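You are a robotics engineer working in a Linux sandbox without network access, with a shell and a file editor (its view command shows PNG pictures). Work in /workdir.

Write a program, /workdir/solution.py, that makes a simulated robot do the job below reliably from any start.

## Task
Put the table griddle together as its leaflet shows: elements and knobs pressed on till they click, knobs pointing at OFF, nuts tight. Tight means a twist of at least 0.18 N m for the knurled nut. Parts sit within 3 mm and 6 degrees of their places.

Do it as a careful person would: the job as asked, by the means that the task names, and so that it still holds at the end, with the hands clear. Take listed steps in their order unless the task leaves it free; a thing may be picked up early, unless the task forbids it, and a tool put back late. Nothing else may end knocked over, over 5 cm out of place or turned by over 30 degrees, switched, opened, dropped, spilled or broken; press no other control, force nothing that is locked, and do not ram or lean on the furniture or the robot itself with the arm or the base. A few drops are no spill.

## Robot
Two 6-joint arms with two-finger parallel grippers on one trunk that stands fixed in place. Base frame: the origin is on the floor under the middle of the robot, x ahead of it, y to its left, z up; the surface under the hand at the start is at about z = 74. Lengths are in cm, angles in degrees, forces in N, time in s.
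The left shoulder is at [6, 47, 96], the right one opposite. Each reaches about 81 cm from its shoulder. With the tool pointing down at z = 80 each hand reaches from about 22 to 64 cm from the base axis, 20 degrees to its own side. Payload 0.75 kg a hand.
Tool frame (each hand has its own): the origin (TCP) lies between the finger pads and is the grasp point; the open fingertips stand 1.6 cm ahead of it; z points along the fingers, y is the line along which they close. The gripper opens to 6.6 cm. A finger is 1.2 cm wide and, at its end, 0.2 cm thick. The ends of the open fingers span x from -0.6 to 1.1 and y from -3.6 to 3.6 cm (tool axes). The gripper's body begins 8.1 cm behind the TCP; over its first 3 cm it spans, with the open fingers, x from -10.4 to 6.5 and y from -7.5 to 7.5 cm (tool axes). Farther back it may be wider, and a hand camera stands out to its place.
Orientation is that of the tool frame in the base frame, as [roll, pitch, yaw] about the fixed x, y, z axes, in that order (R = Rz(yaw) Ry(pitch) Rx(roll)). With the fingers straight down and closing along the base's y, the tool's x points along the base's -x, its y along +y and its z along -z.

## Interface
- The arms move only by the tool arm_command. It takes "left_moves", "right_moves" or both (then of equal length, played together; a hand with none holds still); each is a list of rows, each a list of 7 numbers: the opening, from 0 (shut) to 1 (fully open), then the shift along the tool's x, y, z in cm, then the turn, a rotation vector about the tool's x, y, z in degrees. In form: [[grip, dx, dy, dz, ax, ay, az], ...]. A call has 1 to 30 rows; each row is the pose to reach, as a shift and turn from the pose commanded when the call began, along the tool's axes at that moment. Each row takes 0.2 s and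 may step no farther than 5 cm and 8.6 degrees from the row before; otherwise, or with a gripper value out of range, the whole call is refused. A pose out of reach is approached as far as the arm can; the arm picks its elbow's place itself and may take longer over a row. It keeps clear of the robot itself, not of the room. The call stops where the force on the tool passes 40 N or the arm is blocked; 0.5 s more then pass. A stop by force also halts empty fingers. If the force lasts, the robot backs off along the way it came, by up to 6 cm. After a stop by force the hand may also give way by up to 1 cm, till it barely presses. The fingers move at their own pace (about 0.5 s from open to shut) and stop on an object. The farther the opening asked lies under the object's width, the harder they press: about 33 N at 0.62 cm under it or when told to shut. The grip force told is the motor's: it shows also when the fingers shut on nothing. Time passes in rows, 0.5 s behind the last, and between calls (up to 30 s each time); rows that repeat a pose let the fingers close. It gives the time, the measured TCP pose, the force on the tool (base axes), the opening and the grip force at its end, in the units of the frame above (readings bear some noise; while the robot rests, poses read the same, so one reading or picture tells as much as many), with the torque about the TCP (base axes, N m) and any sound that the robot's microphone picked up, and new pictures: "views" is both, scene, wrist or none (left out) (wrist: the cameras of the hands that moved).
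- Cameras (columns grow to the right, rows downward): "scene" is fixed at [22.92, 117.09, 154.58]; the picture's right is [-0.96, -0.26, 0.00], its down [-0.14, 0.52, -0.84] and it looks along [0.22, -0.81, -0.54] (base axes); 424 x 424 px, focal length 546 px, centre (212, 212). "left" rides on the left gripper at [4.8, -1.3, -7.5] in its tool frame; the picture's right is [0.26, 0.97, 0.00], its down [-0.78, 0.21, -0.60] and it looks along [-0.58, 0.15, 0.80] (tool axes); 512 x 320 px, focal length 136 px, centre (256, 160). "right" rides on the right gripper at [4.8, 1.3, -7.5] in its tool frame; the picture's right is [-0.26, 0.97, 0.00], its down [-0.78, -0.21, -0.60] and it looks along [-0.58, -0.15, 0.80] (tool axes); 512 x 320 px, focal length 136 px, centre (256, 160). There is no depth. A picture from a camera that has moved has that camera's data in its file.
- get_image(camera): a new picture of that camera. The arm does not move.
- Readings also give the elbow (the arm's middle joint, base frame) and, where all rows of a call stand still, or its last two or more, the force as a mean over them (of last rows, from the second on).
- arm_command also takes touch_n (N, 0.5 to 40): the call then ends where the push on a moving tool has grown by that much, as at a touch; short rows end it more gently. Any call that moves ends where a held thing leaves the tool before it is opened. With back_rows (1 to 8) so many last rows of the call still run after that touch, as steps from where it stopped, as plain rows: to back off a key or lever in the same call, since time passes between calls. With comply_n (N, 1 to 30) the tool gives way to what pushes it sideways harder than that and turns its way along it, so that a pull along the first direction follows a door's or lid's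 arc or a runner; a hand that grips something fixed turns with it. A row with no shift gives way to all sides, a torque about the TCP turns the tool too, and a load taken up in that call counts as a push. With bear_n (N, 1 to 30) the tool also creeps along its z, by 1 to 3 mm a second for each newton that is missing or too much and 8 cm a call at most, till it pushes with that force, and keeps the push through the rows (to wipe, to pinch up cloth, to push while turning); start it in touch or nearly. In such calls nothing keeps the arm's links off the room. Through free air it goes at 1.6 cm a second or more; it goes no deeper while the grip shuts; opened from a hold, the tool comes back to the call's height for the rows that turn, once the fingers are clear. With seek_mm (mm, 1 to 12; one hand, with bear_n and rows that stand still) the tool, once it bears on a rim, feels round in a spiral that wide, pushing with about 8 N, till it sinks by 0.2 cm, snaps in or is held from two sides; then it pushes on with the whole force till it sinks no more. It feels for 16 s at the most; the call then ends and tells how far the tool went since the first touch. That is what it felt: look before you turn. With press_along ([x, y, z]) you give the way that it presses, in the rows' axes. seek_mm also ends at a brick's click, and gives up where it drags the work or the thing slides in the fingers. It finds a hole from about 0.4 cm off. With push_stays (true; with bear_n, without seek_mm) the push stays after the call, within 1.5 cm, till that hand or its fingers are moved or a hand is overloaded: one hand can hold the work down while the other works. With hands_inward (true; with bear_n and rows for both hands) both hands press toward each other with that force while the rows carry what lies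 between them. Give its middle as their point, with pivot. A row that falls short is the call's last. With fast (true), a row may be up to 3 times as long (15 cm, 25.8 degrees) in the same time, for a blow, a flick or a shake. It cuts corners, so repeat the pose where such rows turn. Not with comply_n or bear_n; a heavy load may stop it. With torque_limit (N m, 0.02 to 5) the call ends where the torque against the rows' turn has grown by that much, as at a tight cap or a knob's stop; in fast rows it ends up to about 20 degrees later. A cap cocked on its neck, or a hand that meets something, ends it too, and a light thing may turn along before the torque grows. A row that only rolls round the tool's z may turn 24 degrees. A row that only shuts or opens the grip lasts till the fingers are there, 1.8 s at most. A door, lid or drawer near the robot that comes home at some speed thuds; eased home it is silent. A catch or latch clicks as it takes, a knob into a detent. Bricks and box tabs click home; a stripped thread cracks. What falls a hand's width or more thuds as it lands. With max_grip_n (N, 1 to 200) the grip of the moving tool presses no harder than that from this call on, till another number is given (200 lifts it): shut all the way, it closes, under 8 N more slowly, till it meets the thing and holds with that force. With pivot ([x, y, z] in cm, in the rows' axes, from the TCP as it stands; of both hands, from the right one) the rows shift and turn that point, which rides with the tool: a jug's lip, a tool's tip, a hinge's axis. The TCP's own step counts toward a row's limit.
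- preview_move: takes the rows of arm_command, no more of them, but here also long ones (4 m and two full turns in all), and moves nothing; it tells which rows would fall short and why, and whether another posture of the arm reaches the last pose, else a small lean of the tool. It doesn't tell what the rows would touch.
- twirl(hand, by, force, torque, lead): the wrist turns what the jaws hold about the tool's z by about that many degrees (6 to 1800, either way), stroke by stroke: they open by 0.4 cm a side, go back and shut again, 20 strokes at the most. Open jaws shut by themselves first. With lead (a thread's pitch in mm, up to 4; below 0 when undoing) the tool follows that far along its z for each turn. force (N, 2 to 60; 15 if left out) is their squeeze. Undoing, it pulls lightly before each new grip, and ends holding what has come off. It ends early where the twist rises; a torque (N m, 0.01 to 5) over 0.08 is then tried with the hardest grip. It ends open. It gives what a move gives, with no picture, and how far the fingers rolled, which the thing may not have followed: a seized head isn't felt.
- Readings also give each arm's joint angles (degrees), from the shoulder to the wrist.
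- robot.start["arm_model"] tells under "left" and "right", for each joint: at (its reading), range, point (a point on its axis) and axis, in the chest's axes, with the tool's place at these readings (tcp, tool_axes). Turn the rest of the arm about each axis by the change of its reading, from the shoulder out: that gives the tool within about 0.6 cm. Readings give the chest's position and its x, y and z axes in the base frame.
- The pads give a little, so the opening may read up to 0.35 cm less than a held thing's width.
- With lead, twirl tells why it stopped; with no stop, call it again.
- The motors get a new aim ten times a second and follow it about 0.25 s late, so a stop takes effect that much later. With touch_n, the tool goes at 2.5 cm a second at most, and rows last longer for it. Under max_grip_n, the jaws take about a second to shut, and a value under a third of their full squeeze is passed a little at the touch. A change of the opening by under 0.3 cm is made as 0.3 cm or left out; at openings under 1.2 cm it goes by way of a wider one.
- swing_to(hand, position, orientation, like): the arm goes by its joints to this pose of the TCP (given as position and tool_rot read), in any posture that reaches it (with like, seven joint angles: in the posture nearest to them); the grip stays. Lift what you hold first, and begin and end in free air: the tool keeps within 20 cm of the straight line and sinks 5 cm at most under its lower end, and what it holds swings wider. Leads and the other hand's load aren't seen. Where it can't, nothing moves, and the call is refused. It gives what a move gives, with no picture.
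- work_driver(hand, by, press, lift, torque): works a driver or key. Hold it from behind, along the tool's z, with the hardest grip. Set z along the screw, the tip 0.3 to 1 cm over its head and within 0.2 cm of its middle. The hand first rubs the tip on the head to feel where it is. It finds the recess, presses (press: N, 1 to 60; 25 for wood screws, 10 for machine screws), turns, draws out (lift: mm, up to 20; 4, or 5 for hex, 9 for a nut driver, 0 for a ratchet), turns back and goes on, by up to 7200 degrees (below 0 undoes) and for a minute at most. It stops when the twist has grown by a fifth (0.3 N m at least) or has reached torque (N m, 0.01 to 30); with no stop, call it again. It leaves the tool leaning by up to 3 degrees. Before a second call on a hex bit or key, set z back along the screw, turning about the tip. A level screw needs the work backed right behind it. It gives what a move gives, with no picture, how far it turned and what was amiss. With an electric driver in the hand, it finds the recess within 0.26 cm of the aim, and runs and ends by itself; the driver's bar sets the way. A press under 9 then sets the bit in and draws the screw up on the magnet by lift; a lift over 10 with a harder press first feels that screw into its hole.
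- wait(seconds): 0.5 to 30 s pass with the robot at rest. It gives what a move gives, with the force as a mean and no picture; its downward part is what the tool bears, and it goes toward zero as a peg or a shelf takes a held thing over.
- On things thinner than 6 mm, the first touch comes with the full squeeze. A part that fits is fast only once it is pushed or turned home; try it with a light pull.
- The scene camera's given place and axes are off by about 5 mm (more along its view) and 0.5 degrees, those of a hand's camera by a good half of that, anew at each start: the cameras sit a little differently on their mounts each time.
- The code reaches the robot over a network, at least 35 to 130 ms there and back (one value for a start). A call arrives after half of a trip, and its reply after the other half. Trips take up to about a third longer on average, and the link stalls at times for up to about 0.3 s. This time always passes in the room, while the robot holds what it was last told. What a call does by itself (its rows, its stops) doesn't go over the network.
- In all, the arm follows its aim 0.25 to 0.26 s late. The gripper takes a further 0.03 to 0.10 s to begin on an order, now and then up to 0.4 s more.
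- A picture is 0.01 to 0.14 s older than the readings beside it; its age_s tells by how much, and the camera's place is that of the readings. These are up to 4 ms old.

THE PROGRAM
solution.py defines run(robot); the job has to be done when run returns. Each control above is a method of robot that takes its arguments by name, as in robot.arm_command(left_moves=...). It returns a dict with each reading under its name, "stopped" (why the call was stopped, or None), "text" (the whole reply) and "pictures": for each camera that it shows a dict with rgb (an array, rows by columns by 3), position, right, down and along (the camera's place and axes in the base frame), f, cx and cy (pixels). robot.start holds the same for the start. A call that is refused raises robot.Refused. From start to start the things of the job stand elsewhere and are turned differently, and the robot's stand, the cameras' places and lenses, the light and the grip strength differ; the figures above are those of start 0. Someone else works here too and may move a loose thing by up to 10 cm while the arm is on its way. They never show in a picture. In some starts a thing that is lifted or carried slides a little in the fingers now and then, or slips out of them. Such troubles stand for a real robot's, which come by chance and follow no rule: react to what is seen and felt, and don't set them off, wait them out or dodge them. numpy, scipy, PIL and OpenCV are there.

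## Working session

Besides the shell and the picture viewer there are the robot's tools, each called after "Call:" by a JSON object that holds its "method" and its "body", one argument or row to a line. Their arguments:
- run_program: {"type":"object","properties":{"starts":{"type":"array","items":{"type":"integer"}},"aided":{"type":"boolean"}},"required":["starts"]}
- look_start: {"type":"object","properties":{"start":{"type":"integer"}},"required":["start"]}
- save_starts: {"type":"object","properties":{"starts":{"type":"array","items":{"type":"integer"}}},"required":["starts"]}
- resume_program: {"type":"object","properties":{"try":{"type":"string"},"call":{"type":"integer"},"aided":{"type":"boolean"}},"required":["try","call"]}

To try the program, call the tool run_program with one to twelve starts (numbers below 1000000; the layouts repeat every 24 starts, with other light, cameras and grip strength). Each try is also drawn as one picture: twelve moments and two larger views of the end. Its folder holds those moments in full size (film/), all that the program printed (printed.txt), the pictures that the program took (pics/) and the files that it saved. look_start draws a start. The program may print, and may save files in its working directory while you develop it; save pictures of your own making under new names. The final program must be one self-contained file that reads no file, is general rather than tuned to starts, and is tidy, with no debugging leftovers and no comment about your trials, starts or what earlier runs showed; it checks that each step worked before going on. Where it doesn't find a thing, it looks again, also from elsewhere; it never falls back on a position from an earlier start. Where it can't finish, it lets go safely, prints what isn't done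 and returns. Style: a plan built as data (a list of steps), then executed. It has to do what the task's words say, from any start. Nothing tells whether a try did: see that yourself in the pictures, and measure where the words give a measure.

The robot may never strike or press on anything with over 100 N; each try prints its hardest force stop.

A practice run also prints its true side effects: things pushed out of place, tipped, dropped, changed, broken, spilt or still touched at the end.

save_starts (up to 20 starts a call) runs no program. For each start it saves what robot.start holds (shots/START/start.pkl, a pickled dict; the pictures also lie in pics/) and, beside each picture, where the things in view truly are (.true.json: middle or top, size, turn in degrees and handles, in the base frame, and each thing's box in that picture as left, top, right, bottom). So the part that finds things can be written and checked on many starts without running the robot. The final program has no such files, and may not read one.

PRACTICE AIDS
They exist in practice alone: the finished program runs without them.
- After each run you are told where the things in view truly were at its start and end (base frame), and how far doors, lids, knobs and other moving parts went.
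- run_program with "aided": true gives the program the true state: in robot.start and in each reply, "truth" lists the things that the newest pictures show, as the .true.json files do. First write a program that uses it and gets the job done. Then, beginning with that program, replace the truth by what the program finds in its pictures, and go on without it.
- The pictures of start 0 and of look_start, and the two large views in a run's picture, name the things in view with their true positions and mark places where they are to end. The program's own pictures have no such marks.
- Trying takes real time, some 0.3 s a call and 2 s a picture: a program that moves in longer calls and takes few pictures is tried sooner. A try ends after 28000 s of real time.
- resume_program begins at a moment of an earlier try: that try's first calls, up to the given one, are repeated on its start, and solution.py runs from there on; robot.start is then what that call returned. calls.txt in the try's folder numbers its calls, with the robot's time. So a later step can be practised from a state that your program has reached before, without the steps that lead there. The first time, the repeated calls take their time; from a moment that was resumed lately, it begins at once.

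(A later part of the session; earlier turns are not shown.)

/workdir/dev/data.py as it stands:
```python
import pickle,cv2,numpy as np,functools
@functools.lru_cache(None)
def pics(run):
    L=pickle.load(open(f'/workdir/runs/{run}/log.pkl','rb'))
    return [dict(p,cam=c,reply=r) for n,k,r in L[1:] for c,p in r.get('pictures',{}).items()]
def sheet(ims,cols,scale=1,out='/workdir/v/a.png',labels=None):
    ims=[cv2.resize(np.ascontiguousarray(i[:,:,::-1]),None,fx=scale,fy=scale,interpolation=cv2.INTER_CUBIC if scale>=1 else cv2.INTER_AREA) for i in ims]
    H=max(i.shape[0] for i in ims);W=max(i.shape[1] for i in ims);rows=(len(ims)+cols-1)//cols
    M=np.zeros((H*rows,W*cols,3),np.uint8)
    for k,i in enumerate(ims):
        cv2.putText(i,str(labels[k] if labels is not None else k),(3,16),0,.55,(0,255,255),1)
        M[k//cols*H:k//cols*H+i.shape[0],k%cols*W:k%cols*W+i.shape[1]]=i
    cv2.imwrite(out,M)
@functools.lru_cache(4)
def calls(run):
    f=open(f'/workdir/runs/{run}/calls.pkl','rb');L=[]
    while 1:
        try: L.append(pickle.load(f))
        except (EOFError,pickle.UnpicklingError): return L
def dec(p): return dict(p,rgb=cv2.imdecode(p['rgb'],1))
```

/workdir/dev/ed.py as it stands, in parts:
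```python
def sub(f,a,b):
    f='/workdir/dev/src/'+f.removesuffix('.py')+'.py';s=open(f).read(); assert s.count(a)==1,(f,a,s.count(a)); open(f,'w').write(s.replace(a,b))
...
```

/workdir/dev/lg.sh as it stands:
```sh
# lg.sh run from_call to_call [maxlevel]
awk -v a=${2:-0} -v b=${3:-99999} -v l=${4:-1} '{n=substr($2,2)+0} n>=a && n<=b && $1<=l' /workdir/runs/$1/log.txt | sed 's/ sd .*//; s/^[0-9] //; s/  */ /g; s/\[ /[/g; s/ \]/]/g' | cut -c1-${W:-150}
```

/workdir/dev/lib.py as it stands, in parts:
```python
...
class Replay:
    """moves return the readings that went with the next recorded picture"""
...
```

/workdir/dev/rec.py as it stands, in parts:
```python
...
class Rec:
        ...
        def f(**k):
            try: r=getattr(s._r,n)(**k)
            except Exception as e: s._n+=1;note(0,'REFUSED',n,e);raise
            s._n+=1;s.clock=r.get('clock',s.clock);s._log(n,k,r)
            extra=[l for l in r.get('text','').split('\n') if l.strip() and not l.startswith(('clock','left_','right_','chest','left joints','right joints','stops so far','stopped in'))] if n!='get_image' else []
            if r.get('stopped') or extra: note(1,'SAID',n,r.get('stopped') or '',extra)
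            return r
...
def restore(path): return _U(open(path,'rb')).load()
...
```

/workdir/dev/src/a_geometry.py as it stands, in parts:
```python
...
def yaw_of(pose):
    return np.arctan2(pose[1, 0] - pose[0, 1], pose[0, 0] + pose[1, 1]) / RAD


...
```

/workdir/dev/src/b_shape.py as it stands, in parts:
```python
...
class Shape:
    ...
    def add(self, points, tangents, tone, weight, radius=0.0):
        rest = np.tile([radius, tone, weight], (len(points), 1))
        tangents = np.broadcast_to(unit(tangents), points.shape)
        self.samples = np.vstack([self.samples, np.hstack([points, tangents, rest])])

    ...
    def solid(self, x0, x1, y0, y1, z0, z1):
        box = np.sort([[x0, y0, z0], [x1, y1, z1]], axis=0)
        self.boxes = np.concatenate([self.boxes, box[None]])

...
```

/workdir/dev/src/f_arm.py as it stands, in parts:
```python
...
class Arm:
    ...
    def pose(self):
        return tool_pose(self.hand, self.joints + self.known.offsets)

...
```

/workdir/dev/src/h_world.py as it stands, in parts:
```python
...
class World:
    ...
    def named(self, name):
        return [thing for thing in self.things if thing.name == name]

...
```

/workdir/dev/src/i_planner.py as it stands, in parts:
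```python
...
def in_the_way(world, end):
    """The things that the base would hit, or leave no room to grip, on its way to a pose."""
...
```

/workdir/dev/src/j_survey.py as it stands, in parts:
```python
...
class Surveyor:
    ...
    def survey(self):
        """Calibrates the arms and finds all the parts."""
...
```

```bash
cd /workdir/dev; sed -n 27,50p lib.py; cat > t.py <<'E'
from lib import *
ims=[]
seen=set()
for p in sorted(glob.glob('../runs/0[23]*/state_23.pkl'))[::-1]:
    s=int(p.split('start')[1].split('/')[0])%24
    if s in seen: continue
    try: w=restore(p)[0]
    except Exception as e: continue
    seen.add(s);W=w.world;b=W.base;k=W.named('pin block')[0]
    print(s,b.pose[:2,3].round(),round(yaw_of(b.pose)),'home',b.home[:2,3].round(),round(yaw_of(b.home)),'block',k.pose[:2,3].round(),None if k.home is None else k.home[:2,3].round(),[(t.name,t.pose[:2,3].round()) for t in W.things if t.seat is None and t.name not in('pin block','base')],[t.name for t in in_the_way(W,b.home)])
E
python t.py | sed 's/array//g; s/  */ /g; s/\[ /[/g; s/\.\([] ,]\)/\1/g'
```

```text
def topmap(world,extra=(),sc=5):
    im=np.full((75*sc,120*sc,3),40,np.uint8);P=lambda p:np.c_[(60-p[:,1])*sc,(90-p[:,0])*sc].astype(np.int32)
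    cv2.polylines(im,[P(carry(world.corner,[(60,0,0),(0,0,0),(0,-120,0)]))],0,(255,255,255))
    for s in SHOULDERS.values():
        for r in (58,68): cv2.circle(im,tuple(P(s[None])[0].tolist()),r*sc,(70,70,120))
    for t,c in [(t,(200,200,0)) for t in world.things]+[(t,(0,160,255)) for t in extra]:
        for h in t.kind.shape.hulls(): cv2.polylines(im,[cv2.convexHull(P(carry(t.pose,h)))],1,c)
    return im
view=None
def getw(st):
    w=restore(f'/workdir/dev/w/{st}.pkl');return w[0] if isinstance(w,tuple) else w
17 [33 -6] -90 home [51 9] -86 block [53 50] [30 3] [('rack', ([42, -29]))] []
16 [39 -6] -90 home [55 -5] -89 block [68 -37] [36 -11] [('rack', ([48, -42]))] []
15 [39 -9] -90 home [56 -5] -93 block [69 15] [35 -12] [('rack', ([54, -43]))] []
14 [43 2] 109 home [55 4] 95 block [59 -19] [35 -2] [('rack', ([50, -34]))] []
12 [37 -3] -76 home [51 -0] -92 block [63 -29] [31 -7] [('leaflet', ([68, 0])), ('rack', ([47, -37]))] []
10 [34 -4] -86 home [51 9] -92 block [61 52] [30 4] [('leaflet', ([71, 12])), ('rack', ([42, -26]))] []
9 [38 -4] -70 home [53 -1] -90 block [65 -37] [30 -7] [('leaflet', ([68, -0])), ('rack', ([44, -37]))] []
8 [39 -8] -91 home [57 -6] -97 block [63 -30] [35 -12] [('leaflet', ([75, -8])), ('rack', ([52, -42]))] []
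7 [39 -6] -90 home [55 4] -91 block [64 38] [36 -2] [('leaflet', ([75, -6])), ('rack', ([52, -33]))] []
6 [39 -5] -60 home [52 -2] -95 block [39 39] [30 -7] [('leaflet', ([71, -3])), ('rack', ([50, -37]))] []
5 [35 -9] -90 home [50 -11] -90 block [54 -35] [31 -17] [('leaflet', ([72, -10])), ('rack', ([40, -48]))] []
1 [38 -4] 120 home [53 1] 92 block [60 28] [30 -7] [('leaflet', ([68, -1])), ('rack', ([45, -39]))] []
3 [42 -8] 117 home [55 -11] 90 block [57 -38] [31 -16] [('leaflet', ([70, 2])), ('rack', ([40, -47]))] []
2 [52 -0] -87 home [52 -0] -86 block [60 -32] [30 -6] [('leaflet', ([68, 6])), ('rack', ([44, -39]))] []
20 [56 -7] -99 home [56 -6] -99 block [33 -44] [36 -12] [('leaflet', ([72, -6])), ('rack', ([53, -44]))] []
```

```bash
cd /workdir/dev; cat src/j_survey.py; for r in 62 63 64 65; do grep -i "leaflet" ../runs/033_start$r/log.txt | head -3 | cut -c1-200; done
```

```text
# --------------------------------------------------------------------------------------
# Moving about and looking: calibrating the arms and finding the things.
# --------------------------------------------------------------------------------------

PEEP = 1.3  # the opening at which the fingers hide least
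AHEAD = np.array([50.0, 0.0, TABLE])
TABLE_VIEWS = ((32, 36), (44, 36), (56, 36), (68, 36), (77, 32), (64, 20), (50, 20), (37, 20), (32, 4))
# Shift of the target from the base's middle, distance, roll, lean outward and sideways.
BASE_VIEWS = ((-3, 3, 21, 40, 0, 0), (-3, 0, 19, 110, 20, 15), (-3, 5, 21, 40, 35, -15),
              (-4, 0, 19, -20, 10, 18), (-3, 4, 22, -70, 25, -12))


class Surveyor:
    def __init__(self, robot):
        self.robot, self.world = robot, World()
        self.arms = [Arm(robot, hand) for hand in HANDS]

    def other(self, arm):
        return self.arms[arm is self.arms[0]]

    def lift_needed(self, arm, poses, opening, gap):
        """How far poses must be raised for the hand and its load to clear everything by a gap."""
        points = [BODY_POINTS, finger_points(opening)]
        if arm.load:
            points.append(carry(arm.held, arm.load.kind.shape.samples[::3, :3]))
        depth = self.world.relief(arm.load).depth(poses, np.vstack(points), 1.0 if gap < 1 else 2.0)
        return np.maximum(depth + gap, 0)

    def route(self, arm, pose, opening):
        """Poses that lead to a pose: up, across over everything in the way, and down."""
        start = arm.pose
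        line = np.array([tool_pose(arm.hand, joints + arm.known.offsets)
                         for joints in arm.line(arm.joints, arm.joints_at(pose), 6)])
        lifts = self.lift_needed(arm, line, max(opening, arm.width), 1.8)
        if not lifts.any():
            return [pose]
        level = (line[:, 2, 3] + lifts)[lifts > 0].max()
        return [raised(end, max(level - end[2, 3], 0)) for end in (start, pose)] + [pose]

    def carrying_route(self, arm, pose):
        """Poses that keep a load low, and as far as can be off the table's edge and other things."""
        line = tool_pose(arm.hand, np.array([arm.joints] + arm.line(arm.joints, arm.joints_at(pose), 7))
                         + arm.known.offsets)
        aside = unit(np.cross((pose - arm.pose)[:3, 3], UP))
        bow = np.minimum(1.5 * np.sin(np.linspace(0, np.pi, len(line))), 1)[:, None] * aside
        outline, routes = carry(arm.held, arm.load.kind.shape.samples[::3, :3]), []
        leaflet = Relief(self.world.named("leaflet"))
        for width in (0, -3, 3, -6, 6, -10, 10, -15, 15):
            poses = line.copy()
            poses[:, :3, 3] += width * bow
            steps = np.linalg.norm(np.diff(carry(poses, outline)[..., :2], axis=0), axis=-1).max(axis=1)
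            way = np.r_[0, np.cumsum(steps)]
            least = poses[:, 2, 3] - 20 + self.lift_needed(arm, raised(poses, -20), arm.width, 1.8)
            least[[0, -1]] = np.maximum(least, poses[:, 2, 3])[[0, -1]]
            poses[:, 2, 3] = (least - 1.2 * np.maximum(np.abs(way - way[:, None]) - 1, 0)).max(axis=1)
            middles = carry(poses, outline).mean(axis=1)
            risk = 1 + (middles[:, 2] - TABLE) / 3 * (1 + 2 * sum(
                ~self.world.in_work_area(middles, margin) for margin in (0, 2, 4, 6, 8, 10, 12)))
            risk += 100 * sum(leaflet.depth(poses, np.vstack([outline, BODY_POINTS]), gap) > 0.5 for gap in (3, 6))
            routes.append((risk[1:] @ steps + 1e3 * np.maximum(1 - arm.margin(poses), 0).sum()
                           + 1e4 * np.maximum(1 - trunk_gap(arm.hand, arm.joints_at(poses)), 0).sum(), poses))
        return [*min(routes, key=lambda route: route[0])[1], pose]

    def park(self, arm):
        pose = shift(30, 48 * arm.side, 98) @ DOWN
        if norm((arm.pose - pose)[:3, 3]) > 4:
            arm.move(*self.route(arm, pose, arm.opening))

    def travel(self, arm, pose, opening=None):
        """Takes a hand to a pose in free air, once the other hand is out of its way."""
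        self.park(self.other(arm))
        opening = arm.opening if opening is None else opening
        if arm.load:
            arm.glide(self.carrying_route(arm, pose), 10)
        else:
            arm.move(*self.route(arm, pose, opening), opening=opening)
        arm.fix_aim()

    def view(self, arm, target, distance, roll=None, lean=0, aside=0):
        """A picture of a point, past the fingers; None if the arm can't get there."""
        bearing = np.arctan2(*(np.array(target) - SHOULDERS[arm.hand])[1::-1]) / RAD
        roll = -bearing - 15 * arm.side if roll is None else roll
        for angle in range(lean, 70, 3):
            pose = (flat_pose(*target, bearing) @ turn(x=aside) @ turn(y=-angle) @ turn(z=roll)
                    @ DOWN @ shift(-3.0, 0, 7.5 - distance))
            if arm.margin(pose) > 3:
                self.travel(arm, raised(pose, self.lift_needed(arm, pose, PEEP, 2.0)), PEEP)
                return arm.picture()
        return None

    def close_looks(self, point):
        """Two pictures of a point from nearby."""
        arm = min(self.arms, key=lambda arm: norm(point - SHOULDERS[arm.hand]))
        pictures = [self.view(arm, point, 15, roll, lean) for roll, lean in ((0, 0), (60, 20))]
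        return [picture for picture in pictures if picture]

    def overview(self, point):
        """A picture of the table around a point from each hand."""
        pictures = [self.view(arm, point + (0, 9 * arm.side, 0), 27) for arm in self.arms]
        return [picture for picture in pictures if picture]

    def find_cameras(self):
        """Finds from the open fingers where each camera truly sits on its hand."""
        for arm in self.arms:
            arm.fix_aim()
            pictures = [arm.picture(masked=False)]
            self.park(arm)
            pictures.append(arm.picture(masked=False))
            arm.move(flat_pose(44, 28 * arm.side, 94, -15 * arm.side) @ DOWN)
            pictures.append(arm.picture(masked=False))
            fits = [finger_fit(picture, arm.known.mount, arm.width, 1.2) for picture in pictures]
            note(1, "mount", [(round(f.quality, 2), inverse(f.pose)[:3, 3]) for f in fits])  #D
            arm.known.mount = inverse(max(fits, key=lambda fit: fit.quality).pose)

    def find_base(self, point):
        """Finds the base roughly, in the scene picture or else in the hands' pictures around a point."""
        shape, found = KINDS["base"].shape, []
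        for arm, x, y in [(None, 0, 0)] + [(arm, x, y * arm.side) for x, y in ((0, 8), (6, -4), (-10, 16))
                                           for arm in self.arms]:
            if arm:
                picture = self.view(arm, point + (x, y, DECK), 28)
            else:
                picture = Picture(self.robot.get_image(camera="scene")["pictures"]["scene"])
            guesses = TopView([picture], 0.6, (20, -50), (95, 50)).guesses(shape, 360)
            for (pose, _), yaw in itertools.product(itertools.islice(guesses, 2), (0, 180)):
                guess = inverse(picture.pose) @ pose @ turn(z=yaw)
                fit = locate(picture, shape, guess, spread(1, 1, 0.6, *[2 if arm else 0.5] * 2, 3),
                             [(part.kind.shape, guess @ part.seat) for part in self.world.fitted])
                found.append((fit.quality, picture.pose @ fit.pose))
            quality, pose = max(found, key=lambda entry: entry[0])
            note(1, "base", quality, pose[:3, 3], yaw_of(pose))  #D
            if quality > 0.57:
                return flat_pose(*pose[:2, 3], TABLE, yaw_of(pose))
        raise Impasse("the base was not found")

    def calibrate(self, pictures, landmarks, scale):
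        """Corrects the joint readings so that all pictures agree on where the landmarks stand."""
        known, sightings = {arm.hand: arm.known for arm in self.arms}, []
        for picture in pictures:
            for number, thing in enumerate(landmarks):
                expected = inverse(picture.pose) @ thing.pose
                if (norm(expected[:3, 3]) < 42
                        and Outline(picture, thing.kind.shape, expected).share > (0.8 if number else 0.3)):
                    wrist = inverse(known[picture.hand].mount @ expected) @ shift(z=-10)
                    doubt = moved_spread(wrist, spread(0.9, 0.9, 0.6, 2.5, 2.5, 3)) * scale ** 2
                    fit = self.world.fit(picture, thing, doubt)
                    if fit.quality > 0.55:
                        sightings.append((picture.hand, picture.joints, number, fit))
            picture.forget()
        poses = [flat_pose(*thing.pose[:2, 3], TABLE, yaw_of(thing.pose)) for thing in landmarks]
        misfits = calibrate(known, sightings, poses)
        for thing, pose in zip(landmarks, poses):
            self.world.put(thing, pose)
        for picture in pictures:
            picture.pose = known[picture.hand].camera(picture.joints)
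        hands = [sighting[0] for sighting, misfit in zip(sightings, misfits) if misfit < 4]
        note(1, "calibrate", len(misfits), [hands.count(h) for h in HANDS], np.median(misfits), *[k.offsets for k in known.values()], poses[0][:2, 3], yaw_of(poses[0]))  #D
        return min(hands.count(hand) for hand in HANDS) >= 3

    def sweep(self, arm, roll=None):
        """Pictures of the table on one arm's side."""
        middle = self.world.base.pose[1, 3]
        pictures = [self.view(arm, (x, middle + y * arm.side, TABLE), 27, roll) for x, y in TABLE_VIEWS]
        return [picture for picture in pictures if picture]

    def find_surroundings(self, pictures):
        world, view = self.world, TopView(pictures, 0.8, (10, -66), (100, 75))
        world.corner = max(itertools.islice(view.guesses(table_shape(), 24), 8),
                           key=lambda guess: guess[1] * table_share(pictures, guess[0], world.base))[0]
        stands = (pose for pose, _ in view.guesses(KINDS["leaflet"].shape, 24)
                  if pose[0, 3] > world.base.pose[0, 3] + 11 and abs(pose[1, 3] - world.base.pose[1, 3]) < 15)
        world.things += [Thing("leaflet", pose) for pose in itertools.islice(stands, 1)]
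        note(1, "corner", world.corner[:2, 3], yaw_of(world.corner), "leaflet", (world.things[-1].pose - world.corner)[:2, 3], yaw_of(world.things[-1].pose))  #D

    def find(self, view, name, count, postures=(np.eye(4),)):
        """Adds up to so many things of a kind. Doubtful ones are looked at from nearby."""
        found = []
        candidates = [entry for posture in postures for entry in self.world.candidates(view, name, count, posture)]
        for quality, thing in sorted(candidates, key=lambda entry: -entry[0]):
            if len(found) < count and not any(other.covers(thing.pose[:3, 3], 0) for other in found):
                if 0.28 < quality < thing.kind.sure:
                    quality = self.world.judge(self.close_looks(thing.pose[:3, 3]), thing)
                    note(1, "close look", name, quality, thing.pose[:2, 3])  #D
                if quality > thing.kind.sure:
                    found.append(thing)
                    self.world.things.append(thing)
        return found

    def survey(self):
        """Calibrates the arms and finds all the parts."""
        world, pictures = self.world, []
        self.find_cameras()
        world.things = [Thing("base", self.find_base(AHEAD))]
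        for arm in self.arms[::-1]:
            pictures += self.sweep(arm)
            for x, y, distance, roll, lean, aside in BASE_VIEWS:
                target = world.base.pose[:3, 3] + (x, y * arm.side, DECK)
                pictures.append(self.view(arm, target, distance, roll * arm.side, lean, aside * arm.side))
        pictures = [picture for picture in pictures if picture]
        if not [self.calibrate(pictures, [world.base], scale) for scale in (1.0, 0.25)][-1]:
            raise Trouble("the hands' cameras do not agree on where the base is")
        self.find_surroundings(pictures)
        for roll in (70, -70, None):
            view = TopView(pictures)
            for name, count in INVENTORY.items():
                if len(world.named(name)) < count:
                    self.find(view, name, count - len(world.named(name)))
            missing = [name for name, count in INVENTORY.items() if len(world.named(name)) < count]
            if not missing or roll is None:
                break
            pictures += [picture for arm in self.arms for picture in self.sweep(arm, roll)]
        if missing:
            raise Trouble("not found: " + ", ".join(missing))
        note(1, "ribbing", [ribbing(pictures, plate) for plate in world.named("flat plate")])  #D
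        max(world.named("flat plate"), key=lambda plate: ribbing(pictures, plate)).name = "ribbed plate"
        self.calibrate(pictures, [thing for thing in world.things if thing.name in (
            "base", "flat plate", "ribbed plate", "heating element", "side handle")], 0.2)
        for thing in world.things[1:]:
            if thing.name != "leaflet":
                world.judge(pictures, thing)
        rack = world.named("rack")[0].pose
        world.things += [Thing(name, rack @ shift(x, y, RACK_FLOOR), posture=shift(z=RACK_FLOOR))
                         for name, x, y in RACK_SLOTS]
        keep("survey", things=[(t.name, t.pose) for t in world.things], corner=world.corner)  #D
1 [74 103s] corner [27.6 49.2] 0.0 leaflet [ 27.04 -45.02] 95.01
1 [74 97s] corner [27.6 38.8] 0.0 leaflet [ 28.03 -43.41] -93.44
1 [74 98s] corner [27.6 39.6] 1.0 leaflet [ 27.15 -44.22] -89.29
1 [71 92s] corner [22. 54.] 0.0 leaflet [ 29.14 -45.06] -86.18
```

```bash
cd /workdir/dev; grep -n "def leaflet_shape" -A22 src/c_parts.py; cat src/b_shape.py | sed -n 1,110p; grep -n "class TopView" -A90 src/d_vision.py
```

```text
143:def leaflet_shape():
144-    """The stand that holds the leaflet; it leans back along x. Its solids enclose it."""
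145-    shape = Shape(step=1.0)
146-    corners = [(0, -21, 0), (15, -21, 26), (15, 21, 26), (0, 21, 0)]
147-    for k in range(4):
148-        shape.line(corners[k - 1], corners[k])
149-    for x in range(15):
150-        shape.solid(x - 0.5, 16, -21.3, 21.3, 0, (x + 1) * 26 / 15)
151-    return shape
152-
153-
154-def table_shape():
155-    """The table's front edge and left end, from the corner where they meet."""
156-    shape = Shape(step=1.0)
157-    shape.line((0, 0, 0), (0, -80, 0))
158-    shape.line((50, 0, 0), (0, 0, 0))
159-    return shape
# --------------------------------------------------------------------------------------
# Shapes: the edges that a thing shows in a picture, and the solids that hide them.
# --------------------------------------------------------------------------------------

DARK, EITHER, BRIGHT, LIT = -1, 0, 1, 2  # lit is bright, except in the shade


class Shape:
    """Edge samples and solids. An edge's tone says how its inner (left) side looks."""

    def __init__(self, tone=EITHER, step=0.25):
        self.tone, self.step = tone, step
        self.samples = np.zeros((0, 9))
        self.boxes = np.zeros((0, 2, 3))
        self.cylinders = []

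    def add(self, points, tangents, tone, weight, radius=0.0):
        rest = np.tile([radius, tone, weight], (len(points), 1))
        tangents = np.broadcast_to(unit(tangents), points.shape)
        self.samples = np.vstack([self.samples, np.hstack([points, tangents, rest])])

    def line(self, a, b, tone=EITHER, weight=1.0, radius=0.0):
        a, b = np.array(a, float), np.array(b, float)
        count = max(1, int(norm(b - a) / self.step + 0.27))
        along = (np.arange(count)[:, None] + 0.8) / (count + 0.6)
        self.add(a + along * (b - a), b - a, tone, weight, radius)

    def rect(self, x0, x1, y0, y1, z, tone=EITHER, weight=1.0):
        corners = [(x0, y0, z), (x1, y0, z), (x1, y1, z), (x0, y1, z)]
        for k in range(4):
            self.line(corners[k - 1], corners[k], tone, weight)

    def ring(self, x, y, z, radius, tone=EITHER, weight=1.0):
        count = max(10, int(2 * np.pi * radius / self.step))
        angle = np.arange(count) * 2 * np.pi / count
        cos, sin = np.cos(angle), np.sin(angle)
        points = np.c_[x + radius * cos, y + radius * sin, np.full(count, z)]
        self.add(points, np.c_[-sin, cos, 0 * cos], tone, weight)

    def tube(self, a, b, radius, tone=EITHER, weight=1.0):
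        self.line(a, b, tone, weight, radius)
        self.line(b, a, tone, weight, radius)

    def solid(self, x0, x1, y0, y1, z0, z1):
        box = np.sort([[x0, y0, z0], [x1, y1, z1]], axis=0)
        self.boxes = np.concatenate([self.boxes, box[None]])

    def box(self, x0, x1, y0, y1, z0, z1, foot=0.5):
        self.solid(x0, x1, y0, y1, z0, z1)
        self.rect(x0, x1, y0, y1, z1)
        if foot:
            self.rect(x0, x1, y0, y1, z0, weight=foot)
        for x, y in itertools.product((x0, x1), (y0, y1)):
            self.line((x, y, z0), (x, y, z1))

    def cylinder(self, x, y, radius, z0, z1, tone=EITHER, weight=1.0, foot=0.5, chamfer=0.0):
        self.cylinders.append((x, y, radius, z0, z1))
        self.ring(x, y, z1, radius - chamfer, weight=weight)
        if foot:
            self.ring(x, y, z0, radius, tone, weight * foot)
        self.tube((x, y, z0), (x, y, z1 - chamfer), radius, tone, weight)

    def hulls(self):
        """The corners of each solid."""
        circle = np.exp(np.arange(12) * 1j * np.pi / 6)
        return ([np.array(list(itertools.product(*box.T))) for box in self.boxes]
                + [np.array([(x + radius * c.real, y + radius * c.imag, z)
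                             for c in circle for z in heights])
                   for x, y, radius, *heights in self.cylinders])

    def hides(self, eye, points, margin=-0.015, reach=1.0):
        """Whether the solids, grown by a margin, cut the sight lines from eye to points."""
        rays = (points - eye + 1e-7).astype(np.float32)
        hidden = np.zeros(len(points), bool)
        if len(self.boxes):
            low = (self.boxes[:, 0] - margin - eye).astype(np.float32)
            high = (self.boxes[:, 1] + margin - eye).astype(np.float32)
            enter, leave = np.float32(0), np.float32(reach)
            for k in range(3):
                a, b = low[:, k, None] / rays[:, k], high[:, k, None] / rays[:, k]
                enter = np.maximum(enter, np.minimum(a, b))
                leave = np.minimum(leave, np.maximum(a, b))
            hidden |= (enter < leave).any(axis=0)
        for x, y, radius, z0, z1 in self.cylinders:
            start = eye[:2] - (x, y)
            length = (rays[:, :2] ** 2).sum(axis=1) + 1e-9
            middle = -(rays[:, :2] @ start) / length
            half = middle ** 2 - (start @ start - (radius + margin) ** 2) / length
            half = np.sqrt(np.maximum(half, 0))
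            a, b = (z0 - margin - eye[2]) / rays[:, 2], (z1 + margin - eye[2]) / rays[:, 2]
            enter = np.maximum(np.maximum(middle - half, np.minimum(a, b)), 0)
            hidden |= enter < np.minimum(np.minimum(middle + half, np.maximum(a, b)), reach)
        return hidden

    def seen_from(self, eye, shaded=False):
        """Points, tangents, tones and weights of the edges in sight."""
        points, tangents = self.samples[:, :3], self.samples[:, 3:6]
        radii, tones, weights = self.samples[:, 6:].T
        left = unit(np.cross(eye - points, tangents))
        points = points - left * radii[:, None]
        keep = ~self.hides(eye, points)
        points, tangents, left = points[keep], tangents[keep], left[keep]
        tones, weights = np.where(tones == LIT, not shaded, tones)[keep], weights[keep]
        if self.tone == EITHER:
            return points, tangents, tones, weights
        side = (self.hides(eye, points + 0.07 * left, 0, 9).astype(int)
                - self.hides(eye, points - 0.07 * left, 0, 9))
        crease = (side == 0) & (tones == EITHER)
        tones = np.where(tones == EITHER, side * (EITHER if shaded else self.tone), tones)
        return points, tangents, tones, np.where(crease, 0.5, 1.0) * weights
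253:class TopView:
254-    """The edges in some pictures, laid onto level planes over the table, to search for things."""
255-
256-    def __init__(self, pictures, cell=0.4, low=(14, -66), high=(100, 66)):
257-        self.pictures, self.cell, self.low = pictures, cell, np.array(low, float)
258-        axes = [np.arange(a, b, cell) for a, b in zip(low, high)]
259-        self.grid = np.stack(np.meshgrid(*axes, [TABLE], indexing="ij"), axis=-1)[:, :, 0]
260-        self.layers = {}
261-
262-    @staticmethod
263-    def sharpness(picture, points):
264-        """A weight that grows with the pixels that a level patch takes up."""
265-        ahead = carry(inverse(picture.pose), points)
266-        density = picture.focal ** 2 * (picture.pose[2, 3] - points[..., 2]) / ahead[..., 2] ** 3
267-        pixels = picture.project(ahead)
268-        return np.clip(density, 0, 60) ** 2 * (picture.shows(pixels) & (ahead[..., 2] > 1))
269-
270-    def layer(self, height):
271-        """Edge strength by the way along the edge, first bright side left, then either side."""
272-        if height not in self.layers:
273-            size = self.grid.shape[:2]
274-            stack = np.zeros((DIRECTIONS * 3 // 2, *size), np.float32)
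275-            total = sum(self.sharpness(p, self.grid[::2, ::2] + height * UP) for p in self.pictures)
276-            total = cv2.resize(total.astype(np.float32), size[::-1]) + 1
277-            for picture in self.pictures:
278-                rows, cols, strength, angle = picture.thin_edges()
279-                pixels = np.c_[cols, rows] + 0.5
280-                rays = picture.rays([pixels, pixels + np.c_[-np.sin(angle), np.cos(angle)]])
281-                rays = rays @ picture.pose[:3, :3].T
282-                drop = TABLE + height - picture.pose[2, 3]
283-                points, ends = picture.pose[:3, 3] + rays * drop / np.minimum(rays[..., 2:], -0.01)
284-                cells = np.round((points[:, :2] - self.low) / self.cell).astype(int)
285-                keep = ((cells >= 0) & (cells < size)).all(axis=1)
286-                along = (ends - points)[keep]
287-                amount = (strength[keep] * self.sharpness(picture, points[keep])
288-                          * np.linalg.norm(along, axis=1) * 2.5 / self.cell)
289-                angle = np.arctan2(along[:, 1], along[:, 0])
290-                nearest = np.round(angle / (2 * np.pi) * DIRECTIONS).astype(int)
291-                for way in (nearest - 1, nearest, nearest + 1):
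292-                    match = np.cos(angle - way * 2 * np.pi / DIRECTIONS) ** 8
293-                    np.add.at(stack, (way % DIRECTIONS, *cells[keep].T), amount * match)
294-            for way in range(DIRECTIONS):
295-                stack[way] = np.minimum(cv2.GaussianBlur(stack[way], (5, 5), 1.0) / total, 0.9)
296-            half = DIRECTIONS // 2
297-            stack[DIRECTIONS:] = np.maximum(stack[:half], stack[half:DIRECTIONS])
298-            for plane in stack:
299-                plane -= np.minimum(0.8 * cv2.blur(plane, (11, 11)), plane)
300-            self.layers[height] = (stack * 255).astype(np.uint8)
301-        return self.layers[height]
302-
303-    def scores(self, shape, posture, most=70):
304-        """How well a shape, turned and raised by the posture, matches at each cell."""
305-        eye = carry(inverse(posture), 1e3 * UP)
306-        points, tangents, tones, weights = shape.seen_from(eye)
307-        points, tangents = carry(posture, points), tangents @ posture[:3, :3].T
308-        weights = np.cumsum(weights * (np.abs(tangents[:, 2]) < 0.5))
309-        size, total = self.grid.shape[:2], np.zeros(self.grid.shape[:2], np.uint16)
310-        for k in np.searchsorted(weights, (np.arange(most) + 0.5) / most * weights[-1]):
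311-            angle = np.arctan2(tangents[k, 1], tangents[k, 0]) + np.pi * (tones[k] < 0)
312-            way = round(angle / (2 * np.pi) * DIRECTIONS) % DIRECTIONS
313-            way = DIRECTIONS + way % (DIRECTIONS // 2) if tones[k] == EITHER else way
314-            steps = np.round(points[k, :2] / self.cell).astype(int)
315-            source, target = (tuple(slice(max(s, 0), max(n + min(s, 0), 0))
316-                                    for s, n in zip(sign * steps, size)) for sign in (1, -1))
317-            total[target] += self.layer(round(points[k, 2] / 0.65) * 0.65)[way][source]
318-        return total / (255 * most)
319-
320-    def guesses(self, shape, span, posture=np.eye(4)):
321-        """Likely poses of a shape that is turned by half the span at most, the best first."""
322-        radius = np.linalg.norm(carry(posture, shape.samples[:, :3])[:, :2], axis=1).max()
323-        turns = int(span * RAD * radius / (1.8 * self.cell)) + 1
324-        yaws = (np.arange(turns) - turns // 2) * span / turns
325-        scores = np.array([self.scores(shape, turn(z=yaw) @ posture) for yaw in yaws], np.float32)
326-        best, choice = scores.max(axis=0), scores.argmax(axis=0)
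327-        peaks = np.argwhere((best == cv2.dilate(best, np.ones((7, 7)))) & (best > 0.08))
328-        for cell in sorted(map(tuple, peaks), key=lambda cell: -best[cell]):
329-            yield flat_pose(*self.grid[cell], yaws[choice[cell]]) @ posture, best[cell]
```

```bash
cd /workdir/dev; cat ed.py mkworlds.py; python - <<'E'
from ed import *
sub('c_parts','shape.solid(x - 0.5, 16, -21.3, 21.3, 0, (x + 1) * 26 / 15)','shape.solid(x + 0.1, 16, -20.9, 20.9, 0, (x + 1) * 26 / 15)')
sub('c_parts',' Its solids enclose it.','')
E
cat src/h_world.py
```

```text
def sub(f,a,b):
    f='/workdir/dev/src/'+f.removesuffix('.py')+'.py';s=open(f).read(); assert s.count(a)==1,(f,a,s.count(a)); open(f,'w').write(s.replace(a,b))
def cut(f,a,z,b):
    """replace from the start of a up to (not including) z; z None: to the end"""
    f='/workdir/dev/src/'+f.removesuffix('.py')+'.py';s=open(f).read(); assert s.count(a)==1,(f,a,s.count(a)); i=s.index(a);j=s.index(z,i+1) if z else len(s);open(f,'w').write(s[:i]+b+s[j:])
from gba import *
import lib,sys
from lib import _P
for s in sys.argv[1:]:
    if 12<=int(s)<=15: w=Surveyor(Replay(f'013_start{s}'));w.close_looks=None
    else:
        R=Replay(f'007_start{s}');q=R.seq;R.seq=[q[0],q[3],q[3],q[1],q[2],q[2],q[4]];w=Surveyor(R)
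        rest={h:[e for e in q[5:] if h in e[1]['pictures']] for h in HANDS}
        def view(arm,*a,R=R,rest=rest):
            if rest[arm.hand]: R.seq=[rest[arm.hand].pop(0)];arm.read(R.seq[0][0]);return arm.picture()
        w.view=view;w.close_looks=None
    lib.LEVEL=-1
    try: w.survey()
    except Exception as e: print(s,repr(e),[t.name for t in w.world.things][-1:]);continue
    w.robot=None
    for a in w.arms: a.robot=None
    _P(open(f'/workdir/dev/w/{s}.pkl','wb')).dump(w);print(s,len(w.world.things),[round(yaw_of(t.pose)) for t in w.world.things if t.name in('rack','leaflet')],(w.world.things[1].pose-w.world.corner)[:2,3])
# --------------------------------------------------------------------------------------
# What is known about the table and the things on it.
# --------------------------------------------------------------------------------------


@dataclass(eq=False)
class Thing:
    name: str
    pose: np.ndarray
    seat: np.ndarray = None     # its pose in the base's frame, once it is fitted
    home: np.ndarray = None     # where it stood before it was moved out of the way
    refits: int = 0             # how often it was seen off its seat
    # How it is raised and tilted from standing on the table; None while that is not known.
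    posture: np.ndarray = field(default_factory=shift)

    @property
    def kind(self):
        return KINDS[self.name]

    @property
    def middle(self):
        return carry(self.pose, self.kind.shape.samples[:, :3].mean(axis=0))

    @property
    def lie(self):
        """Which of its kind's postures it is nearest to."""
        return int(np.argmax([posture[2, :3] @ self.pose[2, :3] for posture in self.kind.postures()]))

    @property
    def resting_pose(self):
        if self.posture is None:
            return self.pose
        level = self.pose @ inverse(self.posture)
        return flat_pose(*level[:2, 3], TABLE, yaw_of(level)) @ self.posture

    def covers(self, points, margin):
        """Whether points lie over the thing's outline, grown by a margin."""
        outline = self.kind.shape.samples[:, :2]
        inside = carry(inverse(self.pose), points)[..., :2]
        return ((inside > outline.min(axis=0) - margin)
                & (inside < outline.max(axis=0) + margin)).all(axis=-1)


class Relief:
    """The height of everything on the table, shrunk or grown sideways by several margins."""
    CELL, LOW, SIZE = 0.25, np.array([0.0, -80.0]), (420, 640)

    def __init__(self, things):
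        heights = np.full(self.SIZE, TABLE, np.float32)
        hulls = [carry(thing.pose, hull) for thing in things for hull in thing.kind.shape.hulls()]
        for hull in sorted(hulls, key=lambda hull: hull[:, 2].max()):
            cells = np.round((hull[:, :2] - self.LOW) / self.CELL)[:, ::-1].astype(np.int32)
            cv2.fillConvexPoly(heights, cv2.convexHull(cells), hull[:, 2].max())
        self.maps = {0: heights}

    def depth(self, poses, points, margin):
        """How far the lowest of some points, carried by each pose, lies under the relief."""
        if margin not in self.maps:
            size = 2 * round(abs(margin) / self.CELL) + 1
            disc = cv2.getStructuringElement(cv2.MORPH_ELLIPSE, (size, size))
            self.maps[margin] = (cv2.dilate if margin > 0 else cv2.erode)(self.maps[0], disc)
        points = carry(poses, points)
        cells = np.round((points[..., :2] - self.LOW) / self.CELL).astype(int)
        cells = np.clip(cells, 0, np.array(self.SIZE) - 1)
        return (self.maps[margin][cells[..., 0], cells[..., 1]] - points[..., 2]).max(axis=-1)


class World:
    def __init__(self):
        self.things = []
        self.corner = None

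    def named(self, name):
        return [thing for thing in self.things if thing.name == name]

    def loose(self, name):
        return [thing for thing in self.named(name) if thing.seat is None]

    @property
    def base(self):
        return self.things[0]

    @property
    def fitted(self):
        return [thing for thing in self.things if thing.seat is not None]

    def put(self, thing, pose):
        """Notes where a thing is. What is fitted to the base goes along with it."""
        thing.pose = pose
        for part in self.fitted if thing is self.base else ():
            part.pose = pose @ part.seat

    def settle(self):
        """Levels the poses: a hand's camera sees heights and tilts as they suit that hand alone."""
        for thing in self.things:
            self.put(thing, thing.resting_pose)

    def relief(self, *without):
        return Relief([thing for thing in self.things if thing not in without])

    def in_work_area(self, points, margin):
        """Whether points are over the part of the table that belongs to this job."""
        x, y, _ = np.moveaxis(carry(inverse(self.corner), points), -1, 0)
        right = max([rack.pose[1, 3] - 6 for rack in self.named("rack")], default=-99)
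        return (x > margin) & (x < 60) & (y < -margin) & (points[..., 1] > right + margin)

    def fit(self, picture, thing, doubt, pose=None):
        """Fits a thing to a picture, near the given pose or where it was last seen."""
        back = inverse(picture.pose)
        others = [(other.kind.shape, back @ other.pose) for other in self.things
                  if other is not thing and other.name != "leaflet"]
        pose = thing.pose if pose is None else pose
        shaded = thing.posture is None or self.base.covers(pose[:3, 3], 2.0)
        if thing.posture is not None:
            doubt = moved_spread(inverse(thing.posture), doubt)
        return locate(picture, thing.kind.shape, back @ pose, doubt, others, shaded)

    def judge(self, pictures, thing):
        """Refines a guess in the two pictures that show it best; returns the mean quality."""
        kind = thing.kind
        points = carry(thing.pose, kind.shape.samples[::len(kind.shape.samples) // 30, :3])
        pictures = sorted(pictures, key=lambda p: -np.mean(TopView.sharpness(p, points) ** 0.25))[:2]
        large = thing.name in ("flat plate", "ribbed plate", "rack")
        turns = kind.period or tilt_of(thing.pose) > 45
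        doubt = spread(0.35, 0.35, 0.1, 0.2, 0.2, 4 if large else 10 if turns else 0.1)
        step = 90 if "plate" in thing.name else 180 if thing.name in ("knob", "rack") else 360
        low, high = np.array(kind.tints).T
        tints = [tint(p, kind.shape, inverse(p.pose) @ thing.pose) for p in pictures]
        if not any(((low < value) & (value < high)).all() for value in tints):
            return 0.0
        options = [[self.fit(picture, thing, doubt, thing.pose @ turn(z=yaw)) for picture in pictures]
                   for yaw in range(0, 360, step)]
        fits = max(options, key=lambda fits: sum(fit.quality for fit in fits))
        best = np.argmax([fit.quality for fit in fits])
        thing.pose = pictures[best].pose @ fits[best].pose
        for picture in pictures:
            picture.forget()
        return np.mean([fit.quality for fit in fits])

    def candidates(self, view, name, count, posture):
        """Things of a kind that a top view shows outside the known ones, with their quality."""
        kind, found = KINDS[name], []
        span = 90 if "plate" in name else 360 if tilt_of(posture) else kind.period
        on_table = posture[2, 3] < FLOOR
        known = self.things if on_table else self.named(name)
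        for pose, _ in itertools.islice(view.guesses(kind.shape, span, posture), 300):
            sure = [thing for quality, thing in found if quality > kind.sure]
            if len(found) >= (count + 1 if len(sure) >= count else count + 6):
                break
            thing = Thing(name, pose, posture=posture)
            if (self.in_work_area(carry(pose, kind.shape.samples[:, :3]), -2.4).all()
                    and (on_table or self.base.covers(thing.middle, 0))
                    and not any(other.covers(thing.middle, 0.5) for other in known + sure)):
                quality = self.judge(view.pictures, thing)
                if quality:
                    found.append((quality, thing))
        note(2, "candidates", name, [(round(float(q), 2), *t.pose[:2, 3].round(1).tolist()) for q, t in found])  #D
        return found


def table_share(pictures, corner, base):
    """How much of the strip inside a corner's edges has the hue of the table around the base."""
    strip = carry(corner @ shift(2, -2), table_shape().samples[:, :3])
    around = carry(base.pose, [turn(z=angle)[:3, 0] * (23, 16, 0) for angle in range(0, 360, 5)])
    alike = []
    for hand in HANDS:
        inside, table = (np.concatenate([picture.hues(points) for picture in pictures if picture.hand == hand])
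                         for points in (strip, around))
        alike += list(np.abs(inside - np.median(table)) < 0.15)
    return np.mean(alike)


def ribbing(pictures, plate):
    """How strongly a plate's face is striped at the pitch of the ribs."""
    x, y = np.meshgrid(np.arange(-48, 48) * 1.263 / 12, np.linspace(-3.5, 3.5, 12))
    points = carry(plate.pose, np.stack([x, y, np.full_like(x, 0.66)], axis=-1))
    strength = 0.0
    for picture in sorted(pictures, key=lambda p: -TopView.sharpness(p, points).min())[:3]:
        face = sample(picture.rgb, picture.project(carry(inverse(picture.pose), points)))
        spectrum = np.abs(np.fft.rfft(np.gradient(np.log(face.mean(axis=(0, 2)) + 8))))
        strength += spectrum[8] + spectrum[16]
    return strength
```

```bash
cd /workdir/dev; grep -h "corner" ../runs/0[23]*/log.txt | sed 's/.*leaflet//; s/  */ /g' | tr '\n' ';'; cat > t.py <<'E'
from lib import *
import lib,sys
class Done(Exception): pass
for r in sys.argv[1:]:
    w=Surveyor(Replay(r));f=w.find_surroundings;lib.LOGLEVEL=-1
    def g(p):
        f(p);t=w.world.things[-1];print(r,t.name,t.pose[:2,3],yaw_of(t.pose));raise Done
    w.find_surroundings=g
    try:w.survey()
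    except Done: pass
E
(timeout 280 python t.py 033_start62 033_start63 032_start61 & timeout 280 python t.py 033_start64 033_start65 032_start60; wait)
```

```text
 [ 48.8 -43.2] 3.0; [ 47.2 -42.4] 9.0; [ 44. -44.8] 3.0; [ 45.6 -37.6] 3.0; [ 45.6 -37.6] 3.0; [ 48. -42.4] 6.0; [ 47.2 -48.8] -3.0; [ 44.8 -36. ] -3.0; [ 43.2 -44.8] 0.0; [ 41.6 -46.4] -3.0; [ 44.8 -36.8] 0.0; [ 45.6 -35.2] 0.0; [ 48.8 -44.8] 0.0; [ 41.6 -46.4] -3.0; [ 45.6 -36.8] 0.0; [ 46.4 -36.8] -3.0; [ 43.2 -44.8] 0.0; [ 42.4 -47.2] -3.0; [ 44.8 -36.8] 0.0; [ 46.4 -36. ] -3.0; [ 43.2 -41.6] -6.0; [ 47.2 -45.6] 0.0; [ 45.6 -38.4] 3.0; [ 48.8 -32. ] -6.0; [ 43.2 -41.6] -6.0; [ 47.2 -45.6] -3.0; [ 46.4 -52.8] -6.0; [ 45.6 -48.8] 3.0; [ 48. -44.] -3.0; [ 48. -47.2] 3.0; [ 45.6 -55.2] 3.0; [ 47.2 -47.2] -3.0; [ 45.6 -44.8] 3.0; [ 50.4 -43.2] 3.0; [ 45.6 -44. ] 0.0; [ 44.8 -46.4] -3.0; [ 27.04 -45.02] 95.01; [ 28.03 -43.41] -93.44; [ 27.15 -44.22] -89.29; [ 29.14 -45.06] -86.18;033_start64 leaflet [75.6 -2.8] 6.0
033_start65 leaflet [66.8 10. ] 3.0
032_start60 leaflet [68.4  0.4] 0.0
033_start62 leaflet [74.   9.2] 6.0
033_start63 leaflet [72.4 -6. ] -9.0
032_start61 leaflet [68.4 -2. ] -3.0
```

```bash
cd /workdir/dev; W=170 sh lg.sh 033_start62 150 330 1 | grep -v "peck\|SAID\|clear\|work pose" | head -70
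```

```text
[151 256s] set down knob [67.4 44.8 74.] 106.39
[163 273s] landed [0.15 -0.05 -0.12]
[168 279s] pick knob left [38.02 12.67 74.] lean 18.0 skew 0 [-48.69 32.06 106.07 13.09 25.36 -28.56]
[174 290s] gripped 0.9 of 0.9 [-0.02 0. -0.01 -0.02 0.16 -0.04]
[176 292s] set down knob [67.4 37.6 74.] -147.29
[182 304s] landed [0.25 -0.02 0.59]
[187 310s] pick lock pin right [40.21 -2.75 74.] lean 0.0 skew 0 [52.67 55.15 55.31 0.82 66.47 -28.53]
[194 325s] gripped 1.47 of 1.56 [-0.04 0.15 0.02 -0.16 -0.06 -0.35]
[196 327s] set down lock pin [30.2 -14. 74.] 95.65
[202 338s] landed [0.08 0.03 0.04]
[207 343s] pick lock pin left [32.33 10.08 74.] lean 0.0 skew 0 [-53.69 36.16 93.54 -0.24 50.3 -13.12]
[214 360s] gripped 1.47 of 1.56 [0.02 -0.02 -0.1 -0.03 0.14 -0.02]
[216 362s] set down lock pin [33.8 20.8 74.] -11.92
[223 372s] landed [0.05 0.04 0.07]
[263 444s] base moved [42.81 1.57 74.05] 109.55
[263 444s] == step 2 cpu 59.16
[263 444s] choose 0.82 [(6.9, 'right'), (7.9, 'right'), (14.6, 'right'), (17.8, 'right')]
[263 444s] pick ceramic rest right [62.17 -25.95 74.] lean 36.0 skew 0 [33. 52.75 71.2 -44.34 45.12 91.61]
[269 456s] gripped 1.27 of 1.4 [0.16 -0.08 -0.01 0.02 0.01 -0.39]
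[293 520s] sink 3 [-0.25 0.7 0.3 1.02 -0.15 0.35] drop 0.0 [-8.6 -11.3 10.6]
[295 525s] sink 3.5 [-0.3 0.62 0.3 1.31 -0.69 0.89] drop 0.0 [-2.2 0.9 5.6]
[297 530s] sink 5 [-0.28 0.58 0.24 1.33 -1.18 1.34] drop 0.0 [-1.9 -0.4 9.3]
[302 535s] CHECK ceramic rest seated 0.67 astray 0.82 share 0.83 [0.47 -0.01 0.25] [-4.79 -4.03 -0.7] False
[304 539s] CHECK ceramic rest seated 0.74 astray 0.84 share 0.84 [0.52 0.01 0.21] [1.32 -2.6 -1.07] False
[306 543s] CHECK ceramic rest seated 0.79 astray 0.8 share 0.83 [0.51 0.01 0.17] [1.31 -3.41 -0.34] False
[308 549s] CHECK ceramic rest seated 0.73 astray 0.84 share 0.85 [0.5 -0.01 0.1] [1.21 -3.73 -0.18] False
[308 549s] TROUBLE the ceramic rest does not sit right
[313 560s] choose 0.82 [(7.7, 'left'), (13.2, 'left')]
[313 560s] pick ceramic rest left [42.06 8.57 76.55] lean 6.0 skew 0 [-48.29 52.35 59.85 6.87 79.02 19.71]
[319 574s] gripped 1.29 of 1.4 [-0.05 -0.05 -0.03 0.12 -0.01 -0.]
```

```bash
cd /workdir/dev; W=170 sh lg.sh 033_start62 270 440 1 | grep -v "SAID\|clear\|work pose\|choose" | sed 's/ceramic //' | grep -v "^\[\(29[357]\|30[2468]\)" | head -70; grep -n "TROUBLE the base" -B12 ../runs/033_start62/log.txt | sed 's/ sd .*//; s/  */ /g' | cut -c1-150
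```

```text
[276 472s] peck 0 offset [0. 0.] at [0.08 0.05 0.38 0.03 -0.07 -0.33] sunk 0.22 of 0.42
[277 475s] peck 1 offset [-0.08 0.07] at [-0.02 0.09 0.27 0.2 -0.17 -0.14] sunk 0.33 of 0.4
[278 479s] peck 2 offset [0.01 -0.15] at [0.11 -0.12 0.35 0.05 -0.31 -0.2] sunk 0.25 of 0.38
[279 482s] peck 3 offset [0.11 0.15] at [0.02 0.17 0.4 0.16 0.15 0.08] sunk 0.2 of 0.36
[280 486s] peck 4 offset [-0.21 -0.04] at [-0.06 0.07 0.35 0.44 -0.41 0.03] sunk 0.25 of 0.34
[283 492s] peck 5 offset [0.2 -0.13] at [0.11 -0.21 0.37 0.03 -0.04 0.02] sunk 0.23 of 0.32
[284 495s] peck 6 offset [-0.07 0.26] at [-0.06 0.21 0.32 0.33 -0.03 -0.04] sunk 0.28 of 0.3
[285 499s] peck 7 offset [-0.13 -0.25] at [-0.06 -0.16 0.41 0.56 -0.18 -0.39] sunk 0.19 of 0.29
[286 502s] peck 8 offset [0.29 0.1] at [0.24 0.09 0.66 0.24 0.11 -0.24] sunk -0.06 of 0.28
[287 506s] peck 9 offset [-0.3 0.12] at [-0.22 0.21 0.39 0.7 -0.31 -0.32] sunk 0.21 of 0.28
[290 512s] peck 10 offset [0.14 -0.31] at [0.24 -0.26 0.43 0.33 -0.24 -0.31] sunk 0.17 of 0.27
[291 516s] peck 11 offset [0.11 0.34] at [-0.03 0.19 0.32 -0.06 0.28 -0.26] sunk 0.28 of 0.26
[313 560s] pick rest left [42.06 8.57 76.55] lean 6.0 skew 0 [-48.29 52.35 59.85 6.87 79.02 19.71]
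[319 574s] gripped 1.29 of 1.4 [-0.05 -0.05 -0.03 0.12 -0.01 -0.]
[326 585s] peck 0 offset [0. 0.] at [0.06 -0.15 0.31 -0.34 -0.18 -0.12] sunk 0.29 of 0.41
[327 588s] peck 1 offset [-0.08 0.07] at [-0.04 0.1 0.27 -0.18 -0.03 0.09] sunk 0.33 of 0.4
[328 592s] peck 2 offset [0.01 -0.15] at [0.03 0.01 0.28 0.05 0.25 0.01] sunk 0.32 of 0.38
[329 595s] peck 3 offset [0.11 0.15] at [0.2 -0.06 0.66 -0.28 -0.37 -0.04] sunk -0.06 of 0.36
[330 599s] peck 4 offset [-0.21 -0.04] at [-0.16 -0.15 0.64 -0.19 -0.34 -0.24] sunk -0.04 of 0.34
[333 605s] peck 5 offset [0.2 -0.13] at [0.13 -0.18 0.19 -0.2 -0.08 -0.] sunk 0.41 of 0.32
[335 610s] sink 3 [0.21 -0.36 0.15 -0.3 -0.43 0.57] drop 0.05 [-4.3 2.2 12.1]
[340 616s] CHECK rest seated 0.68 astray 0.83 share 0.83 [0.21 0.11 0.93] [-1.49 8.63 -0.77] False
[342 618s] CHECK rest seated 0.61 astray 0.81 share 0.85 [-0.11 0.14 1.1] [-3.96 0.42 0.2] False
[344 622s] CHECK rest seated 0.59 astray 0.79 share 0.85 [-0.2 0.15 1.08] [-4.24 0.92 0.58] False
[346 628s] CHECK rest seated 0.52 astray 0.65 share 0.85 [-0.11 -0.13 1.1] [-3.45 1.48 -0.48] False
[346 628s] TROUBLE the rest does not sit right
[350 635s] pick rest left [41.97 8.08 77.78] lean 12.0 skew 0 [-46.65 39.75 81.67 -0.48 47.94 23.75]
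[358 654s] gripped 0.0 of 1.4 [0.09 -0.13 0.03 0.09 -0.01 0.05]
[358 654s] TROUBLE the fingers missed the rest
[365 664s] pick rest left [41.98 8.08 77.74] lean 6.0 skew 0 [-49.16 51.95 58.02 6.18 76.43 18.62]
[371 676s] gripped 0.0 of 1.4 [-0.02 0.05 -0.15 -0.08 -0.45 -0.01]
[371 676s] TROUBLE the fingers missed the rest
[378 686s] pick rest left [41.93 8.11 77.84] lean 12.0 skew 0 [-46.61 39.12 82.85 0.03 47.74 -156.67]
[385 702s] gripped 0.0 of 1.4 [-0.41 -0.72 0.04 0.41 -0.06 -0.49]
[385 702s] TROUBLE the fingers missed the rest
[392 715s] pick rest left [42.45 7.69 76.85] lean 12.0 skew 0 [-48.78 54.8 54.66 7.59 83.8 -161.95]
[400 737s] gripped 1.29 of 1.4 [0. -0.02 0.13 -0.25 -0.19 -0.03]
[407 749s] peck 0 offset [0. 0.] at [0.18 -0.09 0.17 -0.32 -0.23 -0.15] sunk 0.43 of 0.42
[409 754s] sink 3 [0.25 -0.18 0.16 -0.1 -0.57 0.35] drop 0.0 [-2.5 1.4 16.3]
[414 759s] CHECK rest seated 0.83 astray 0.85 share 0.8 [-0.35 0.01 0.19] [-0.68 4.57 0.24] True
[414 759s] == step 3 cpu 71.74
[414 759s] pick rest right [69.05 -19.35 74.] lean 30.0 skew 0 [29.8 65.81 41.69 -21.37 46.29 45.11]
[423 779s] gripped 1.27 of 1.4 [0.11 -0.04 0.08 0.15 0.52 -0.13]
[425 781s] set down rest [61.4 -24.8 74.] 7.54
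[430 789s] landed [-0.07 -0.03 -0.12]
[435 794s] pick rest right [61.45 -24.93 74.] lean 12.0 skew 0 [23.02 55.83 57.64 -3.04 51.96 16.33]
902-1 [1011 1974s] peck 0 offset [0. 0.] at [ 0.03 -0.12 0.31 -0.02 -0.37 -0.3 ] sunk 0.59 of 0.62
903-3 [1012 1978s] approach [-0.02 0.32 -0.1 0.54 0.37 -0.07] lag [-0.06 0.02 -0.25 0.29 0.27 -0.37] F [-10.3 10.8 11.1]
904-1 [1012 1978s] peck 1 offset [-0.04 0.04] at [-0.04 -0.24 1. -0.54 -0.37 0.07] sunk -0.1 of 0.6
905-3 [1013 1981s] approach [-0.04 0.1 0.05 0.32 0.07 -0.18] lag [ 0.11 -0.01 -0.03 0.27 0.44 -0.39] F [-9.3 9.9 9.6]
906-1 [1013 1981s] peck 2 offset [ 0.01 -0.08] at [ 0.03 -0.02 0.85 -0.32 -0.07 0.18] sunk 0.05 of 0.58
907-3 [1014 1985s] approach [ 0.06 0.14 0.61 -0.01 0.12 0.19] lag [ 0. 0.57 -0.23 0.32 0.35 0. ] F [-3.4 3.7 4.8]
908-1 [1014 1985s] peck 3 offset [0.06 0.07] at [-0.03 0.07 0.29 0.01 -0.12 -0.19] sunk 0.61 of 0.56
909-1 [1015 1986s] press 10 [-0.05 0.09 0.2 ] [ 5.7 -7.5 9.4]
910-1 [1016 1988s] press 16 [-0.07 0.14 0.17] [ 8.9 -10.3 14.7]
911-1 [1017 1989s] press 21 [-0.1 0.16 0.15] [ 9.8 -10.9 17.2]
912-1 [1018 1991s] press 25 [-0.1 0.18 0.14] [ 13.4 -15.3 22.3]
913-2 [1023 1999s] measure base q 0.0 share 0.0 surprise 0.0 [ 0. 0. -0. 0. 0. 0.]
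914:0 [1023 1999s] TROUBLE the base is not seen where it should be
```

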